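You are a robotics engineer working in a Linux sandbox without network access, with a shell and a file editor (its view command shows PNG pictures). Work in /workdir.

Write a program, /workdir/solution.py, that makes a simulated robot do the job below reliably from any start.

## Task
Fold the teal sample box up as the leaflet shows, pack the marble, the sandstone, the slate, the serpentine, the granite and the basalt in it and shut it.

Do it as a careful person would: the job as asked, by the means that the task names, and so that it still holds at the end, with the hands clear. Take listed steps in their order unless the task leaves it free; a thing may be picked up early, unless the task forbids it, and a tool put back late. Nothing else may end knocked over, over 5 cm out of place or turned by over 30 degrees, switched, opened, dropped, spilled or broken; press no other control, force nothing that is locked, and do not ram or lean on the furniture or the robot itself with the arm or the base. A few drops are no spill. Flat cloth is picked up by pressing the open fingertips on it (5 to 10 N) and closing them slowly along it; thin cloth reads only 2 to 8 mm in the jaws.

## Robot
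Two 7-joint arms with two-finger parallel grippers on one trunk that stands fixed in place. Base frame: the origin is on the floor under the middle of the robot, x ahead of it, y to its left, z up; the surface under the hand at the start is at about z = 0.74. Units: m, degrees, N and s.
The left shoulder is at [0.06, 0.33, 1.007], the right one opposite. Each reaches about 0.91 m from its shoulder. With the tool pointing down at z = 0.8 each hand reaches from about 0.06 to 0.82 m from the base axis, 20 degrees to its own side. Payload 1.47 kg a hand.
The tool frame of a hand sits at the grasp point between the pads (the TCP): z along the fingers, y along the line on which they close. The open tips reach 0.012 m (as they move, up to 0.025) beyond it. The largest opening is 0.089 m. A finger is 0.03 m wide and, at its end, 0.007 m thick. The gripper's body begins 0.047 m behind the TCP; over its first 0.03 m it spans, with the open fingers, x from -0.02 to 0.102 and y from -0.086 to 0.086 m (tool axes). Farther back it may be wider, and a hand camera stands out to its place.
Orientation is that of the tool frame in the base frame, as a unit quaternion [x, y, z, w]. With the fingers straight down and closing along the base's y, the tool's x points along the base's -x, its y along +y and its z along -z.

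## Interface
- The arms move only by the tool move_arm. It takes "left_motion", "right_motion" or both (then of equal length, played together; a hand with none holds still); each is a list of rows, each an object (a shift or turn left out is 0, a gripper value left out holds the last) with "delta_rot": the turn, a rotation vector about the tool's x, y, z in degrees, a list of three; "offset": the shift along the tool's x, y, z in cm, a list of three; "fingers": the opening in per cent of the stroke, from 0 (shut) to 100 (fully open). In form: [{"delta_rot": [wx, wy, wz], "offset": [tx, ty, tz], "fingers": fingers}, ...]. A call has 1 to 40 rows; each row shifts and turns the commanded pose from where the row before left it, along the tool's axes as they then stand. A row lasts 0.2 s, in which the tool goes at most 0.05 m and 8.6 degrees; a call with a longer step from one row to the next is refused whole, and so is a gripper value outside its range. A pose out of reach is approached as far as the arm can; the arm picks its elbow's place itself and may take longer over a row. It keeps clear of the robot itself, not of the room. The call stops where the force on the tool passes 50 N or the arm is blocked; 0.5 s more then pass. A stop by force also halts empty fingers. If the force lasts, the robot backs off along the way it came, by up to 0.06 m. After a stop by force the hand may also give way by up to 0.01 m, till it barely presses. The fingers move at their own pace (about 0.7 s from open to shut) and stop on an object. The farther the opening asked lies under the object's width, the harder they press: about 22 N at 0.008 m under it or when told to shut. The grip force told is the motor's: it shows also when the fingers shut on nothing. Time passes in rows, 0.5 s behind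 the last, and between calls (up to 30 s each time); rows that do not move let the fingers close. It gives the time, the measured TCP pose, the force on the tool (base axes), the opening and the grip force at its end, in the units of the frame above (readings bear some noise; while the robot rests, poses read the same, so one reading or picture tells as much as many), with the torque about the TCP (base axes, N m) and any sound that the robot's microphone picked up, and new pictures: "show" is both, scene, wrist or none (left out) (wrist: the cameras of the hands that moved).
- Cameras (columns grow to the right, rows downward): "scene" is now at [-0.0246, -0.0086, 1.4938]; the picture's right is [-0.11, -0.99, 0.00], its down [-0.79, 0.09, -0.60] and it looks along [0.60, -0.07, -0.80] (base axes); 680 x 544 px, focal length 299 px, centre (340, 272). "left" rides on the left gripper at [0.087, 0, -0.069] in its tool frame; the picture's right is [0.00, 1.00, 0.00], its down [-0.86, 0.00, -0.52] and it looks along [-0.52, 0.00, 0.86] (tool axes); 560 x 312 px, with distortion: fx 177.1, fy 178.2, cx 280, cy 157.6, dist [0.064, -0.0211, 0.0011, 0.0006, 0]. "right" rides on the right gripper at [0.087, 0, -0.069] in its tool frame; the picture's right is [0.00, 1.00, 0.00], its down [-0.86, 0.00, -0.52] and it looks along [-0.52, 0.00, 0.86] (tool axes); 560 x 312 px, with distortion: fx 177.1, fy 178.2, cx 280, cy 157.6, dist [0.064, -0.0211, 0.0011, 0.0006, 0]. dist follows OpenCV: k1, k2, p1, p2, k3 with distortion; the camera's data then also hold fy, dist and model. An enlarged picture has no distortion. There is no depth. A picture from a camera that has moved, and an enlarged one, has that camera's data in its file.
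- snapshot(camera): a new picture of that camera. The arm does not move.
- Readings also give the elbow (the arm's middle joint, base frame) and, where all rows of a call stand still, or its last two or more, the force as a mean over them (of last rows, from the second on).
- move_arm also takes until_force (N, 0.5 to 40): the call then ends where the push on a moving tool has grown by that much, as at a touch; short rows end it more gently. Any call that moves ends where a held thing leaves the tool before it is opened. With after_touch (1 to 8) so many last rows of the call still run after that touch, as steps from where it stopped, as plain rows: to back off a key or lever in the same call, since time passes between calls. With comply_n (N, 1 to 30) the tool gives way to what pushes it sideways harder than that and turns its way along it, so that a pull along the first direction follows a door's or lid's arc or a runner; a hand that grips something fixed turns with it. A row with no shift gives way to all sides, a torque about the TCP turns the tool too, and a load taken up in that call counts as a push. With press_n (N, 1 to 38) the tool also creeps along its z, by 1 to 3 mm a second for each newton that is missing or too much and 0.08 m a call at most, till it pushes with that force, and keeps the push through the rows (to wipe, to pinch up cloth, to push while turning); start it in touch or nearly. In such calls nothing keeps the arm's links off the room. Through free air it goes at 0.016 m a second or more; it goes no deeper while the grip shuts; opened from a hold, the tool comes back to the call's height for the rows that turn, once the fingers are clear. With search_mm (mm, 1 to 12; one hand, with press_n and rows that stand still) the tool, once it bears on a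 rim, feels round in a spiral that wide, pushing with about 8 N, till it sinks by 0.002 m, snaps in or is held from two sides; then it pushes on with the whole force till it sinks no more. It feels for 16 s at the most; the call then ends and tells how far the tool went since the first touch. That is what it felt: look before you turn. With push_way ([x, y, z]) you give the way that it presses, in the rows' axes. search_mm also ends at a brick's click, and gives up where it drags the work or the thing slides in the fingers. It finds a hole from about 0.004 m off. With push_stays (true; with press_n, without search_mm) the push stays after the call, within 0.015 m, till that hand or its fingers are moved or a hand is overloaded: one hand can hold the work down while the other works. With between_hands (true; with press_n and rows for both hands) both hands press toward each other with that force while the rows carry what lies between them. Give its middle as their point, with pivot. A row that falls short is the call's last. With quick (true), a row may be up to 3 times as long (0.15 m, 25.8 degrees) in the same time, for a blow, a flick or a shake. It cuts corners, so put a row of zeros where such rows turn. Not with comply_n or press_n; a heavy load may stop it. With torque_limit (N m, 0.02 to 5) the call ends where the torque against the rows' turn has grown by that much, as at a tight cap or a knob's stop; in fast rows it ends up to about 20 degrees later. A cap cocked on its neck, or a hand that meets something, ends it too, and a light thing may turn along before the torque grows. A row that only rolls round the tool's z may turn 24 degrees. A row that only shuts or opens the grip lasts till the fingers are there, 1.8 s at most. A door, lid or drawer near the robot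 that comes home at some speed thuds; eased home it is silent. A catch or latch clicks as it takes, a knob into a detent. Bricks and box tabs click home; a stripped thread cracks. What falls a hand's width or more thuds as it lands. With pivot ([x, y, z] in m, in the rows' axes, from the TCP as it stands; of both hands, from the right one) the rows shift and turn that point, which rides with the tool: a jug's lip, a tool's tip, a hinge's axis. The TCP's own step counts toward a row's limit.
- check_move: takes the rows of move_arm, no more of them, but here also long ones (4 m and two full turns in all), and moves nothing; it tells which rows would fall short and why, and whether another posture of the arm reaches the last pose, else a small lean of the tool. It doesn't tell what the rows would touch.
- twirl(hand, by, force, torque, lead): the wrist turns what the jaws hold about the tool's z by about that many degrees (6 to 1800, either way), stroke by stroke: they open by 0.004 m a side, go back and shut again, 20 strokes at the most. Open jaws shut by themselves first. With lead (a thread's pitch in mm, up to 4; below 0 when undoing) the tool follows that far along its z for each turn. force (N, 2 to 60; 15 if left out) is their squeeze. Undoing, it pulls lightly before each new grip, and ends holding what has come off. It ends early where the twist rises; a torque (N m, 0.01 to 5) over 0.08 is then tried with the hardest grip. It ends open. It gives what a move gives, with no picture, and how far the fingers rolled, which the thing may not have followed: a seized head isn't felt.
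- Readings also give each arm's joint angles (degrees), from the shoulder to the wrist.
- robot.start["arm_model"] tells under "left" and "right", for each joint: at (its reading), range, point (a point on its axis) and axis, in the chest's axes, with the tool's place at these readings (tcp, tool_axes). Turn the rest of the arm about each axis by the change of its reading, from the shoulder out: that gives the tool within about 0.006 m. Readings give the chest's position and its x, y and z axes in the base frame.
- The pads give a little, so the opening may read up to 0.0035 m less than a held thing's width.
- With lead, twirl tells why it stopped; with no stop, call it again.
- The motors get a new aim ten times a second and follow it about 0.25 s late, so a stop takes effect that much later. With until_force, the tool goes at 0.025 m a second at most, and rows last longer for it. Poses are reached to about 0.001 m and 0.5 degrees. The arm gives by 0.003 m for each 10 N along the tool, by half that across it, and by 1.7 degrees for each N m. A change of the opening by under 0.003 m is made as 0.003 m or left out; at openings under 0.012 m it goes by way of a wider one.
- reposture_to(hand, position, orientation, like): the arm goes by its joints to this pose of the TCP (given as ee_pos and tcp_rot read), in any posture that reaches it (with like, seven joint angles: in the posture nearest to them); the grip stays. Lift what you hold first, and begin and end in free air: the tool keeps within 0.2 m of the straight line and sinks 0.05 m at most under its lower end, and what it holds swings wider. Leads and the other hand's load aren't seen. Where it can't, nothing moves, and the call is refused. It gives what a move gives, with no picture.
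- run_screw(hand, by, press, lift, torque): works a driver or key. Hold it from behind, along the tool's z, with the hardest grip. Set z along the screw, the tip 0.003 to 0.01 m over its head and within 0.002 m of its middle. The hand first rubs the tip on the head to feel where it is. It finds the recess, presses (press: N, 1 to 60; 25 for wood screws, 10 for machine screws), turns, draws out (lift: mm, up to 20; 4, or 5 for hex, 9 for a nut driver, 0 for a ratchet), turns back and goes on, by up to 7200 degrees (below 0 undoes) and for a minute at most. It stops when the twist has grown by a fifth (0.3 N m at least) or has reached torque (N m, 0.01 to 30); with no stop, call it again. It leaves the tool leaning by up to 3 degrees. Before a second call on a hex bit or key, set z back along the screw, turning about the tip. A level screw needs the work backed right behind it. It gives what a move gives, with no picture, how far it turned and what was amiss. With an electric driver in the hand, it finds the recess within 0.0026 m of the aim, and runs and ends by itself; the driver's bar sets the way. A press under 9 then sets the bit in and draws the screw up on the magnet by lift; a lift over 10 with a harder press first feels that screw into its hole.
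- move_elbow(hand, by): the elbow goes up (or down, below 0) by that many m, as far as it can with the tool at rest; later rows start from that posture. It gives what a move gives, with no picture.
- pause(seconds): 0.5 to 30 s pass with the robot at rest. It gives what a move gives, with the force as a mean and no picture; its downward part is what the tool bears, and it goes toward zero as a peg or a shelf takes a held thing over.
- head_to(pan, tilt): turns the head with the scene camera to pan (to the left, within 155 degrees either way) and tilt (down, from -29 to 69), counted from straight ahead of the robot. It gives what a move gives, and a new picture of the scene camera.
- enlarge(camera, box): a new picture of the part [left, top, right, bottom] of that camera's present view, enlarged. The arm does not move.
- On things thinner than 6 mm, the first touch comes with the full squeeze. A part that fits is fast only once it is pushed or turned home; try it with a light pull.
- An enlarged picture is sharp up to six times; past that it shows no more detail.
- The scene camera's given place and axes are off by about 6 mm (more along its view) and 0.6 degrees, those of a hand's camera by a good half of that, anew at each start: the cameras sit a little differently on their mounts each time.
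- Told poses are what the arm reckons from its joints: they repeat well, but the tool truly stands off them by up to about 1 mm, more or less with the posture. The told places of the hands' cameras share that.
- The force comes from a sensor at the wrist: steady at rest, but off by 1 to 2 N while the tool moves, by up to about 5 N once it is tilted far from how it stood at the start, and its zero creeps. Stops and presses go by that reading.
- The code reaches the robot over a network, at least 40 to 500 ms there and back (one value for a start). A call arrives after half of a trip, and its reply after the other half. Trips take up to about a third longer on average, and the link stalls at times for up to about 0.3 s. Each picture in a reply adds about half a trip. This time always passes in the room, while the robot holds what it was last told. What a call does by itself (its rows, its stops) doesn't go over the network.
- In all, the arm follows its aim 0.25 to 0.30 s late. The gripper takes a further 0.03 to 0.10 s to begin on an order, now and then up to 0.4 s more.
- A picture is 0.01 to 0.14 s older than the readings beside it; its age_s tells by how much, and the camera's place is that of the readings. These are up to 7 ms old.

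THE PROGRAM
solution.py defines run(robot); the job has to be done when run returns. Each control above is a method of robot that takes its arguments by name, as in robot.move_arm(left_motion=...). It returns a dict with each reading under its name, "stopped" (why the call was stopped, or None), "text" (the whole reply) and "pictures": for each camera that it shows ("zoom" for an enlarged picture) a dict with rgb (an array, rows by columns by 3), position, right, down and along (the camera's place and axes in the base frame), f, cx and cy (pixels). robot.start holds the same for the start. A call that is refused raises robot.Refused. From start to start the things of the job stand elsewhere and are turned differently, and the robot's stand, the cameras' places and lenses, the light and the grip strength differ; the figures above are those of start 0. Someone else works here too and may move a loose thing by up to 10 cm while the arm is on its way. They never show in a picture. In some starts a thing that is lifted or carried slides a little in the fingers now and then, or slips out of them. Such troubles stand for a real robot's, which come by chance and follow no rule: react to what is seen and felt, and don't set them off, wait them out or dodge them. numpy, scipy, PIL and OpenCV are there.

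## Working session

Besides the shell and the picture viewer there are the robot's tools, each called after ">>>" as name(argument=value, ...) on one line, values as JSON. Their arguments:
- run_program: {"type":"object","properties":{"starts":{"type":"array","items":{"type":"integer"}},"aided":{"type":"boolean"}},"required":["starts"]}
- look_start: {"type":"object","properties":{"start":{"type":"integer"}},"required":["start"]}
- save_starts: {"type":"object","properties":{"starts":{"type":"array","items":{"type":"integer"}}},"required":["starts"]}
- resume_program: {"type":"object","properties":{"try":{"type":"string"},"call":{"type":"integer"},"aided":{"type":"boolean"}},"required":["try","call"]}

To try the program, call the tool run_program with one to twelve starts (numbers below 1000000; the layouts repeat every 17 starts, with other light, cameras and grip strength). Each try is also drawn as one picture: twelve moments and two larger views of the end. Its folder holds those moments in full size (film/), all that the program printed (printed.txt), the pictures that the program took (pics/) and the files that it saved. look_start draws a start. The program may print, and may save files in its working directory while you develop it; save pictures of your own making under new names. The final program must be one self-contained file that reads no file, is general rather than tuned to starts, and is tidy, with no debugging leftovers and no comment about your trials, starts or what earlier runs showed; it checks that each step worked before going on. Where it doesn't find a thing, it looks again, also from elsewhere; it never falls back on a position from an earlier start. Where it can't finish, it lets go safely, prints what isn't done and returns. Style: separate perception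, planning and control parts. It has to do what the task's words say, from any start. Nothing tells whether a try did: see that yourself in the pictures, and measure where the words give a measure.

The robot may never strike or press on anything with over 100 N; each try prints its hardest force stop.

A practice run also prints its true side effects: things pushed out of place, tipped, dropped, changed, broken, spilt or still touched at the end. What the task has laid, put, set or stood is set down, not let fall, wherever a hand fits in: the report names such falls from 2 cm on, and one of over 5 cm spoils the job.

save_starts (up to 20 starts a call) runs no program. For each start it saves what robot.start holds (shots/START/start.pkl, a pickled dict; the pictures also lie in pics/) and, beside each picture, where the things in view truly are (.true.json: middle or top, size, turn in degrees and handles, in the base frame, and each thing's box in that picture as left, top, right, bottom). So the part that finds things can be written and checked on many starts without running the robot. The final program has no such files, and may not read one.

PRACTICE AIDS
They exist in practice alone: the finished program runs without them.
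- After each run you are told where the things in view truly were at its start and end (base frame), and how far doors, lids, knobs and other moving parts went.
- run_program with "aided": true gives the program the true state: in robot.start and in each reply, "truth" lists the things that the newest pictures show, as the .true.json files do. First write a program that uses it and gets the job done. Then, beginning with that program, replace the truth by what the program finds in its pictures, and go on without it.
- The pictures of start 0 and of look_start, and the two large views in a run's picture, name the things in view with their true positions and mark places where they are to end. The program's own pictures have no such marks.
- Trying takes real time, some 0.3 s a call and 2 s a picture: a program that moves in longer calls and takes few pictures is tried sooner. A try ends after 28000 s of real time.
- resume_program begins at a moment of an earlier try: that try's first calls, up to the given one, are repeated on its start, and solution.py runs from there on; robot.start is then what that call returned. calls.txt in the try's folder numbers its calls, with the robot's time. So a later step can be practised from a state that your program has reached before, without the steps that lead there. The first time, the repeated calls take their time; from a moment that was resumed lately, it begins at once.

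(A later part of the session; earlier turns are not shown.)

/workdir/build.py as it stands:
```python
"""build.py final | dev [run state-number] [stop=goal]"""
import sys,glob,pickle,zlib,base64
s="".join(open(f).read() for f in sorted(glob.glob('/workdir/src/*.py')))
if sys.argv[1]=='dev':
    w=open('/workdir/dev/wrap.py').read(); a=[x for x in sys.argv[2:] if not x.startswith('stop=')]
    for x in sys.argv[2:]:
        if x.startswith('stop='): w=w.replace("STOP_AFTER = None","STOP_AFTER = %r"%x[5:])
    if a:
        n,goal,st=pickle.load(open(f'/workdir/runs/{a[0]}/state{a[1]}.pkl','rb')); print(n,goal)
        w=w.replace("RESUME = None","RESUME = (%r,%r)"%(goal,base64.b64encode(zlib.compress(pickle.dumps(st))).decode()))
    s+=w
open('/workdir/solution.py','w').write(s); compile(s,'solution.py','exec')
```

```bash
cd /workdir && cat src/f_job.py
```

```text
# ======================================================================================================================
# The job
# ======================================================================================================================


class Job:
    """Each step begins and ends with the hands parked and a look at the box, and is repeated till it has worked."""

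    def __init__(self, robot):
        self.arms, self.eyes = Arms(robot), Eyes(robot)
        self.box = self.table = None
        self.loose, self.packed = {}, {}
        self.locked = False
        self.goal = "finding the box and the stones"
        self.level = TABLE_Z + 200

    def do(self):
        self.survey()
        for s in (RIGHT, LEFT):
            self.achieve_fold([HAND[s] + " side"], 86, 82, self.fold_side, s)
        for s in (LEFT, RIGHT):
            self.achieve_fold([HAND[s] + " front ear"], 93, 84, self.fold_ear, s, FRONT)
        self.achieve_fold(["front wall"], 25, 19, self.crease_front_wall)
        self.achieve("locking the front wall", lambda: self.locked and self.box.folds["front wall"] > 85, self.roll_front_wall,
                     {"front wall": (89.5, 10, 95), "wall top": (85.5, 0, 95), "inner wall": (93.5, 0, 110)})
        self.achieve_place("bringing the back of the box within reach", place_within_reach(self.box, self.table))
        for s in (LEFT, RIGHT):
            self.achieve_fold([HAND[s] + " back ear"], 93, 84, self.fold_ear, s, BACK)
        self.clear_the_lid()
        self.achieve_fold(["back wall"], 39, 30, self.crease_back_wall)
        for name in STONES:
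            self.achieve(f"packing the {name}", lambda: name in self.packed, lambda _: self.pack(name), {}, 6)
        self.achieve_place("setting the box straight", closing_place(self.box, self.table))
        self.achieve_fold(["left wing", "right wing"], 61, 45, self.fold_wings, also={"back wall": (45, 25, 70)})
        self.achieve_fold(["tuck flap"], 65, 50, self.fold_tuck_flap, also={"back wall": (45, 25, 70)})
        self.achieve("lowering the wings into the box", lambda: self.gape() < 50, self.guide_wings,
                     {"back wall": (88.5, 30, 92), "lid": (53, 0, 90), "left wing": (87, 40, 95), "right wing": (87, 40, 95)})
        self.achieve("shutting the lid", lambda: self.gape() < 4, self.shut_lid,
                     {"back wall": (89.8, 80, 92), "lid": (89.5, 30, 96), "tuck flap": (90.5, 50, 100)})
        self.check_lid()

    def give_up(self, trouble):
        """Lets go, takes the hands away and tells what is not done."""
        with suppress(Trouble):
            self.arms.back_out()
            self.arms.park(self.level)
        missing = [name for name in STONES if name not in self.packed]
        print(f"Not done: {self.goal} ({trouble}). Not packed: {', '.join(missing) or 'none'}. The box is not shut.")

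    # ---- Trying and checking -----------------------------------------------------------------------------------------

    def achieve(self, goal, reached, act, folds, tries=4):
        """Acts till the goal is reached. Folds gives, for the panels that it moves, the fold expected and its range."""
        self.goal = goal
        for attempt in range(tries):
            if reached():
                return
            self.level = self.box.corners()[:, 2].max() + 30
            expected = self.box.but(folds={name: fold[0] for name, fold in folds.items()})
            guesses = [expected, self.box]
            try:
                act(attempt)
            except Trouble as trouble:
                print(f"While {goal}: {trouble}")
                self.arms.back_out()
                guesses.reverse()
            self.level = max(self.level, expected.corners()[:, 2].max() + 30, self.box.origin[2] + 100)
            self.arms.park(self.level)
            self.look([guess.but(self.box.origin, self.box.yaw) for guess in guesses], {name: fold[1:] for name, fold in folds.items()})
            self.look_for_stones()
        if not reached():
            raise Trouble(f"{tries} tries failed")

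    def achieve_fold(self, names, expected, least, act, *arguments, also=None):
        self.achieve("folding the " + " and the ".join(names), lambda: all(self.box.folds[name] > least for name in names),
                     lambda attempt: act(attempt, *arguments),
                     dict.fromkeys(names, (expected, -15, expected + 25)) | (also or {}))

    def achieve_place(self, goal, place):
        self.achieve(goal, lambda: np.linalg.norm(self.box.origin - place.origin) < 10 and abs(self.box.yaw - place.yaw) < 3,
                     lambda _: self.slide_box(place), {})

    def look(self, guesses, moved):
        box = self.eyes.look_at(guesses, moved)
        if box is None:
            raise Trouble("the box does not look as it should")
        self.box = box

    def look_for_stones(self):
        names = [name for name in STONES if name not in self.packed]
        if names:
            self.loose.update(self.eyes.find_stones(names, self.table, self.box))

    def approach(self, poses):
        """Brings the hands to just short of the box and makes sure that it still stands where it did."""
        self.arms.approach(poses, max(self.level, self.box.origin[2] + 100))
        if self.eyes.box_has_moved(self.box):
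            raise Trouble("the box has moved")

    def gape(self):
        return 180 - self.box.folds["back wall"] - self.box.folds["lid"]

    def obstacles(self, leaving_out=()):
        stones = [stone for name, stone in self.loose.items() if name not in leaving_out]
        return np.vstack([self.table.leaflet_points(), stone_points(stones)])

    def survey(self):
        """Finds the blank, learns the cameras' mounts on it, and finds the table and the stones."""
        for s in HAND:
            self.arms.reposture(s)
        for _ in range(3):
            box = self.eyes.find_blank()
            views = [self.eyes.last_look]
            for s in HAND:
                for pose in calibration_poses(box, s):
                    self.arms.move(s, [pose])
                    views.append(self.eyes.snapshot(HAND[s]))
                self.arms.park(self.level)
            if not self.eyes.box_has_moved(box):
                break
        else:
            raise Trouble("the box keeps moving")
        self.box, self.eyes.mounts = calibrate(box, views)
        self.table = TableMap(self.eyes.snapshot("scene"), self.box)
        self.look([self.box], {})
        self.look_for_stones()

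    # ---- Holding and moving the box ----------------------------------------------------------------------------------

    def grip_sides(self, hands, u, w, lean, other=None):
        """Grips the side walls of these hands, and tells their poses. The other hand may come along to a pose."""
        grips = {s: side_grip(self.box, s, u, w, lean) for s in hands}
        self.make_room([grip[1] for grip in grips.values()])
        self.approach({s: grip[0] for s, grip in grips.items()} | (other or {}))
        self.arms.descend({s: [grip[1]] for s, grip in grips.items()})
        self.arms.pinch({s: grip[2] for s, grip in grips.items()}, 6)
        return {s: grip[2][-1] for s, grip in grips.items()}

    def let_go(self, hands):
        self.arms.move_together({s: [self.arms.aim[s]._replace(opening=18)] * 3 for s in hands})
        self.arms.trail = []

    def slide_box(self, place):
        box, grips = self.box, self.grip_sides(HAND, 0, 32, 0)
        self.arms.move_together({s: slide_path(box, place, grip) for s, grip in grips.items()}, 12, 3, holding=True)
        self.box = box.but(place.origin, place.yaw)
        self.let_go(HAND)

    # ---- Folding -----------------------------------------------------------------------------------------------------

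    def fold_side(self, attempt, s):
        """One hand holds the floor down; the other lifts the side by its edge and bends it far over."""
        arms, box = self.arms, self.box
        u = side_place(box, s, self.obstacles())
        self.make_room([side_finger(box, s, u, SIDE_EDGE + 5, 0)])
        self.approach({-s: floor_hold(box, -s, u, 60), s: side_finger(box, s, u, SIDE_EDGE + 5, 60)})
        arms.descend({-s: [floor_hold(box, -s, u, 9)], s: [side_finger(box, s, u, SIDE_EDGE + 5, 9)]})
        arms.bear(-s, 22, -UP)
        relieved = arms.aim[-s]._replace(place=arms.aim[-s].place + arms.force(-s) * (0.5, 0.5, 0))
        arms.press(-s, 22, -UP, [between(arms.aim[-s], relieved, min(1, k / 5)) for k in range(1, 8)], push_stays=True)
        arms.move(s, [side_finger(box, s, u, SIDE_EDGE + 5, 4)], 4)
        if not arms.move(s, [side_finger(box, s, u, SIDE_EDGE + 5, -5)], 2, until_force=3):
            raise Trouble("the finger did not reach the table")
        table, edge = arms.tip(s, box)[2], SIDE_EDGE
        if box.folds[HAND[s] + " side"] < 10:
            edge = self.lift_edge(s, u, table, 11 + attempt)
        up, over, back = side_strokes(box, s, u, edge, table, 155 + 3 * attempt)
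        arms.move(s, up, 6)
        arms.move(s, over, 4)
        arms.wait(5 + 2 * attempt)
        arms.move(s, back, 8)
        arms.trail = []
        arms.rise(-s, box.origin[2] + 100)

    def lift_edge(self, s, u, table, newtons):
        """Pushes on the cut edge and carries it up by friction, which leaves it standing off the table. Tells its v."""
        arms, box = self.arms, self.box
        inward = -s * box.axes[:, 1]
        arms.move(s, [side_finger(box, s, u, SIDE_EDGE + 2, table - 0.3)], 2)
        arms.bear(s, newtons, inward, 7)
        edge = s * arms.tip(s, box, -FINGER_HALF)[1]
        if abs(edge - SIDE_EDGE) > 6:
            raise Trouble("the side's edge is not where it was seen")
        arms.aim[s] = side_finger(box, s, u, edge, table)
        arms.press(s, newtons, inward, edge_arc(box, s, u, edge, table))
        arms.aim[s] = arms.aim[s]._replace(place=arms.aim[s].place + 4 * inward)
        arms.move(s, [side_finger(box, s, u, edge + 8, arms.tip(s, box)[2])], 5)
        arms.resync(s)
        return edge

    def fold_ear(self, attempt, s, end):
        down, sweep, squeeze, away = ear_strokes(self.box, s, end, 18 - 2 * attempt)
        self.make_room(down + sweep)
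        self.grip_sides([-s], 0, 22, 0, {s: down[0]})
        self.arms.descend({s: down[1:]})
        self.arms.move(s, sweep, 5)
        self.arms.move(s, squeeze, 3)
        self.arms.wait(2.5 + attempt)
        self.arms.move(s, away, 10)
        self.let_go([-s])

    def pitch(self, end, top, seconds):
        """Creases a wall against the table, with the hand that does it most easily and as far as that reaches."""
        points = self.obstacles()
        s = min(HAND, key=lambda hand: awkwardness(hand, pitch_path(self.box, hand, end, top), 0, points))
        path = list(itertools.takewhile(lambda pose: strain(s, pose) < 0.97, pitch_path(self.box, s, end, top)))
        self.grip_sides([s], *PITCH_GRIP[end])
        self.arms.move(s, path, 20, 5, holding=True)
        self.arms.wait(seconds)
        self.arms.move(s, path[::-1], 20, 5, holding=True)
        self.let_go([s])

    def crease_front_wall(self, attempt):
        self.pitch(FRONT, 56 + 4 * attempt, 0.5 + attempt)

    def crease_back_wall(self, attempt):
        self.pitch(BACK, 95, 3 + 2 * attempt)

    def roll_front_wall(self, attempt):
        """One hand rolls the flap over the ears while the other holds the box; that one then seats the tabs."""
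        arms, box = self.arms, self.box
        s = min(HAND, key=lambda hand: max(strain(hand, pose) for stroke in roll_strokes(box, hand) for pose in stroke))
        down, up, over, low = roll_strokes(box, s)
        self.make_room(down)
        self.grip_sides([-s], 38, 18, 0, {s: down[0]})
        arms.descend({s: down[1:]})
        arms.move(s, up, 8)
        arms.move(s, over, 4)
        arms.move(s, low, 3)
        arms.bear(s, 22, -UP)
        self.let_go([-s])
        arms.rise(-s, box.origin[2] + 85)
        arms.clicks = 0
        for _ in range(3):
            self.seat_tabs(-s)
            if arms.clicks:
                self.locked = True
                break
        arms.rise(s, box.origin[2] + 100)

    def seat_tabs(self, s):
        arms = self.arms
        down, squeeze, rock, off, onto = pinch_strokes(self.box, s)
        arms.move(s, down[:1])
        arms.descend({s: down[1:]})
        arms.move(s, squeeze, 3)
        arms.move(s, rock, 3, 2)
        if arms.gap(s) > 12.5:
            arms.move(s, rock, 3, 2)
        arms.move(s, off, 3)
        arms.move(s, onto, 20)
        for newtons, rows in ((8, 6), (24, 14)):
            arms.bear(s, newtons, -UP, rows)
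        arms.rise(s, self.box.origin[2] + 85)
        arms.trail = []

    # ---- Packing -----------------------------------------------------------------------------------------------------

    def grip_width(self, name):
        return STONE_SIZE[0] if STONES.index(name) < len(OUTER_SLOTS) else STONE_SIZE[1]

    def clear_the_lid(self):
        """Sets aside the stones that the raised lid would keep the hands from."""
        lid = card_points(self.box.but(folds={"back wall": 40}))
        for name in list(self.loose):
            def reachable():
                stone = self.loose.get(name)
                return stone is None or min(best_grip(stone, self.grip_width(name), s, lid)[0] for s in HAND) < 1.1

            self.achieve(f"setting the {name} aside", reachable, lambda _: self.set_aside(name), {})

    def make_room(self, poses):
        """Sets aside the stones that lie where a hand has to go."""
        for name, stone in list(self.loose.items()):
            if min(clearance([pose], pose.opening, stone_points([stone])) for pose in poses) < 2:
                self.set_aside(name)
                self.arms.park(self.level)

    def set_aside(self, name):
        stone, points = self.loose[name], np.vstack([self.obstacles([name]), card_points(self.box)])
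        grips = [(best_grip(stone, width, s, points), s, width) for s in HAND for width in stone.size[:2]]
        (_, flip, opening), s, width = min(grips)
        stone = half_turned(stone) if flip else stone
        goal = free_spot(stone, s, self.box, self.table, [other for key, other in self.loose.items() if key != name])
        if goal is None:
            raise Trouble("there is no free place on the table")
        self.loose[name] = self.transfer(name, flip, Transfer(s, width, opening, goal, 0), points)

    def pack(self, name):
        if name not in self.loose:
            raise Trouble("it is not to be seen")
        box, stone, width = self.box, self.loose[name], self.grip_width(name)
        card = card_points(box)
        points = np.vstack([self.obstacles([name]), card])
        slots = [slot for slot in OUTER_SLOTS + MIDDLE_SLOTS if slot not in self.packed.values()]
        slots = [slot for slot in slots if slot in OUTER_SLOTS] or slots[:1]
        options = []
        for s in HAND:
            cost, flip, opening = best_grip(stone, width, s, points)
            for slot in slots:
                for goal in (slot_stone(box, slot), half_turned(slot_stone(box, slot))):
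                    effort = max(cost, strain(s, stone_pose(goal, width, 6, 0)))
                    liking = effort + 0.3 * (s * slot[1] < 0) + 0.3 * (s * box.local(stone.origin)[1] < 0) - slot[0] / 1000
                    options.append((liking, effort, flip, slot, Transfer(s, width, opening, goal, LAST_SLIDE * (slot == MIDDLE_SLOTS[-1]))))
        _, effort, flip, slot, transfer = min(options, key=lambda option: option[0])
        if effort > 1.5:
            self.set_aside(name)
        else:
            self.transfer(name, flip, transfer, points)
            self.packed[name] = slot

    def transfer(self, name, flip, plan, points):
        """Picks the stone up, sets it down at the goal, and tells how it lies there."""
        arms, (s, width, opening, goal, slide) = self.arms, plan
        stone = self.loose.pop(name)
        arms.approach({s: stone_pose(half_turned(stone) if flip else stone, width, 45, opening)}, self.level)
        stone = self.eyes.check_stone(s, stone)
        if stone is None:
            raise Trouble("it is no longer where it was seen")
        stone = half_turned(stone) if flip else stone
        arms.descend({s: [stone_pose(stone, width, w, opening) for w in (32, 6)]})
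        squeeze = width - 12
        arms.open(s, squeeze)
        self.check_grip(s, width)

        def over_goal(w, back=0):
            pose = stone_pose(goal, width, w, squeeze)
            return pose._replace(place=pose.place + back * self.box.axes[:, 0])

        path = carry_path(s, arms.aim[s], over_goal(6, slide), self.box, width, points)
        arms.move(s, path[:1], 20, holding=True)
        arms.move(s, path[1:], 35, holding=True)
        self.check_grip(s, width)
        arms.move(s, [over_goal(14, slide)], 15, holding=True)
        if slide:
            arms.move(s, [over_goal(9, slide), over_goal(9)], 3, holding=True)
        arms.move(s, [over_goal(3)], 2, holding=True, until_force=4)
        arms.open(s, width + 3.5)
        arms.trail = []
        arms.move(s, [raised(arms.aim[s], 25)], 10)
        arms.move(s, [stone_pose(goal, width, 58, opening)], 20)
        placed = self.eyes.check_stone(s, goal) or self.eyes.check_stone(s, half_turned(goal))
        if placed is None:
            raise Trouble("it does not lie where it was put")
        return placed

    def check_grip(self, s, width):
        if abs(self.arms.gap(s) - width) > 5:
            raise Trouble("the stone is not in the fingers")

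    # ---- Shutting ----------------------------------------------------------------------------------------------------

    def crease_flaps(self, strokes, seconds):
        """Raises the lid by its flaps, grips them and bends them over."""
        down, up, grip, fold, away = by_stroke(strokes)
        self.approach({s: path[0] for s, path in down.items()})
        self.arms.descend(down)
        self.arms.move_together(up, 12)
        self.arms.pinch(grip, 10)
        self.arms.move_together(fold)
        self.arms.wait(seconds)
        self.arms.move_together(away)

    def fold_wings(self, attempt):
        self.crease_flaps({s: wing_strokes(self.box, s, 108) for s in HAND}, 3 + 2 * attempt)

    def fold_tuck_flap(self, attempt):
        self.crease_flaps({RIGHT: tuck_strokes(self.box, RIGHT, 118)}, 3 + 2 * attempt)

    def guide_wings(self, attempt):
        """Both hands hold the wings in while they lower the lid, till the wings are between the side walls."""
        down, up, forward, away = by_stroke({s: guide_strokes(self.box, s) for s in HAND})
        self.approach({s: path[0] for s, path in down.items()})
        self.arms.descend(down)
        self.arms.move_together(up, 15)
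        self.arms.move_together(forward, 8)
        self.arms.wait(3 + 2 * attempt)
        self.arms.move_together(away, 8)

    def shut_lid(self, _):
        """One hand backs the box while the other tucks the flap in and presses the lid down."""
        arms, stop = self.arms, backstop(self.box, LEFT)
        down, fold, press = shut_strokes(self.box, RIGHT)
        self.approach({LEFT: stop[0]})
        arms.descend({LEFT: stop[1:2]})
        arms.move(LEFT, stop[2:], 5)
        arms.approach({RIGHT: down[0]}, self.level)
        arms.descend({RIGHT: down[1:]})
        arms.move(RIGHT, fold, 4, 4)
        arms.move(RIGHT, press, 4, 4)
        arms.wait(2)
        arms.rise(RIGHT, self.level)
        arms.move(LEFT, stop[1::-1], 20)

    def check_lid(self):
        views = [self.eyes.last_look]
        for s in HAND:
            self.arms.approach({s: tip_pose(self.box, (0, s * 170, 110), outward(s), FULL_GAP)}, self.level)
            views.append(self.eyes.snapshot(HAND[s]))
        self.arms.park(self.level)
        self.box = refine_box(self.box, views, ["back wall", "lid"], (6, 4, 2, 2), 6)


def run(robot):
    job = Job(robot)
    try:
        job.do()
    except Trouble as trouble:
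        job.give_up(trouble)
```

```bash
cd /workdir && python3 build.py dev
```

```text
(no output)
```

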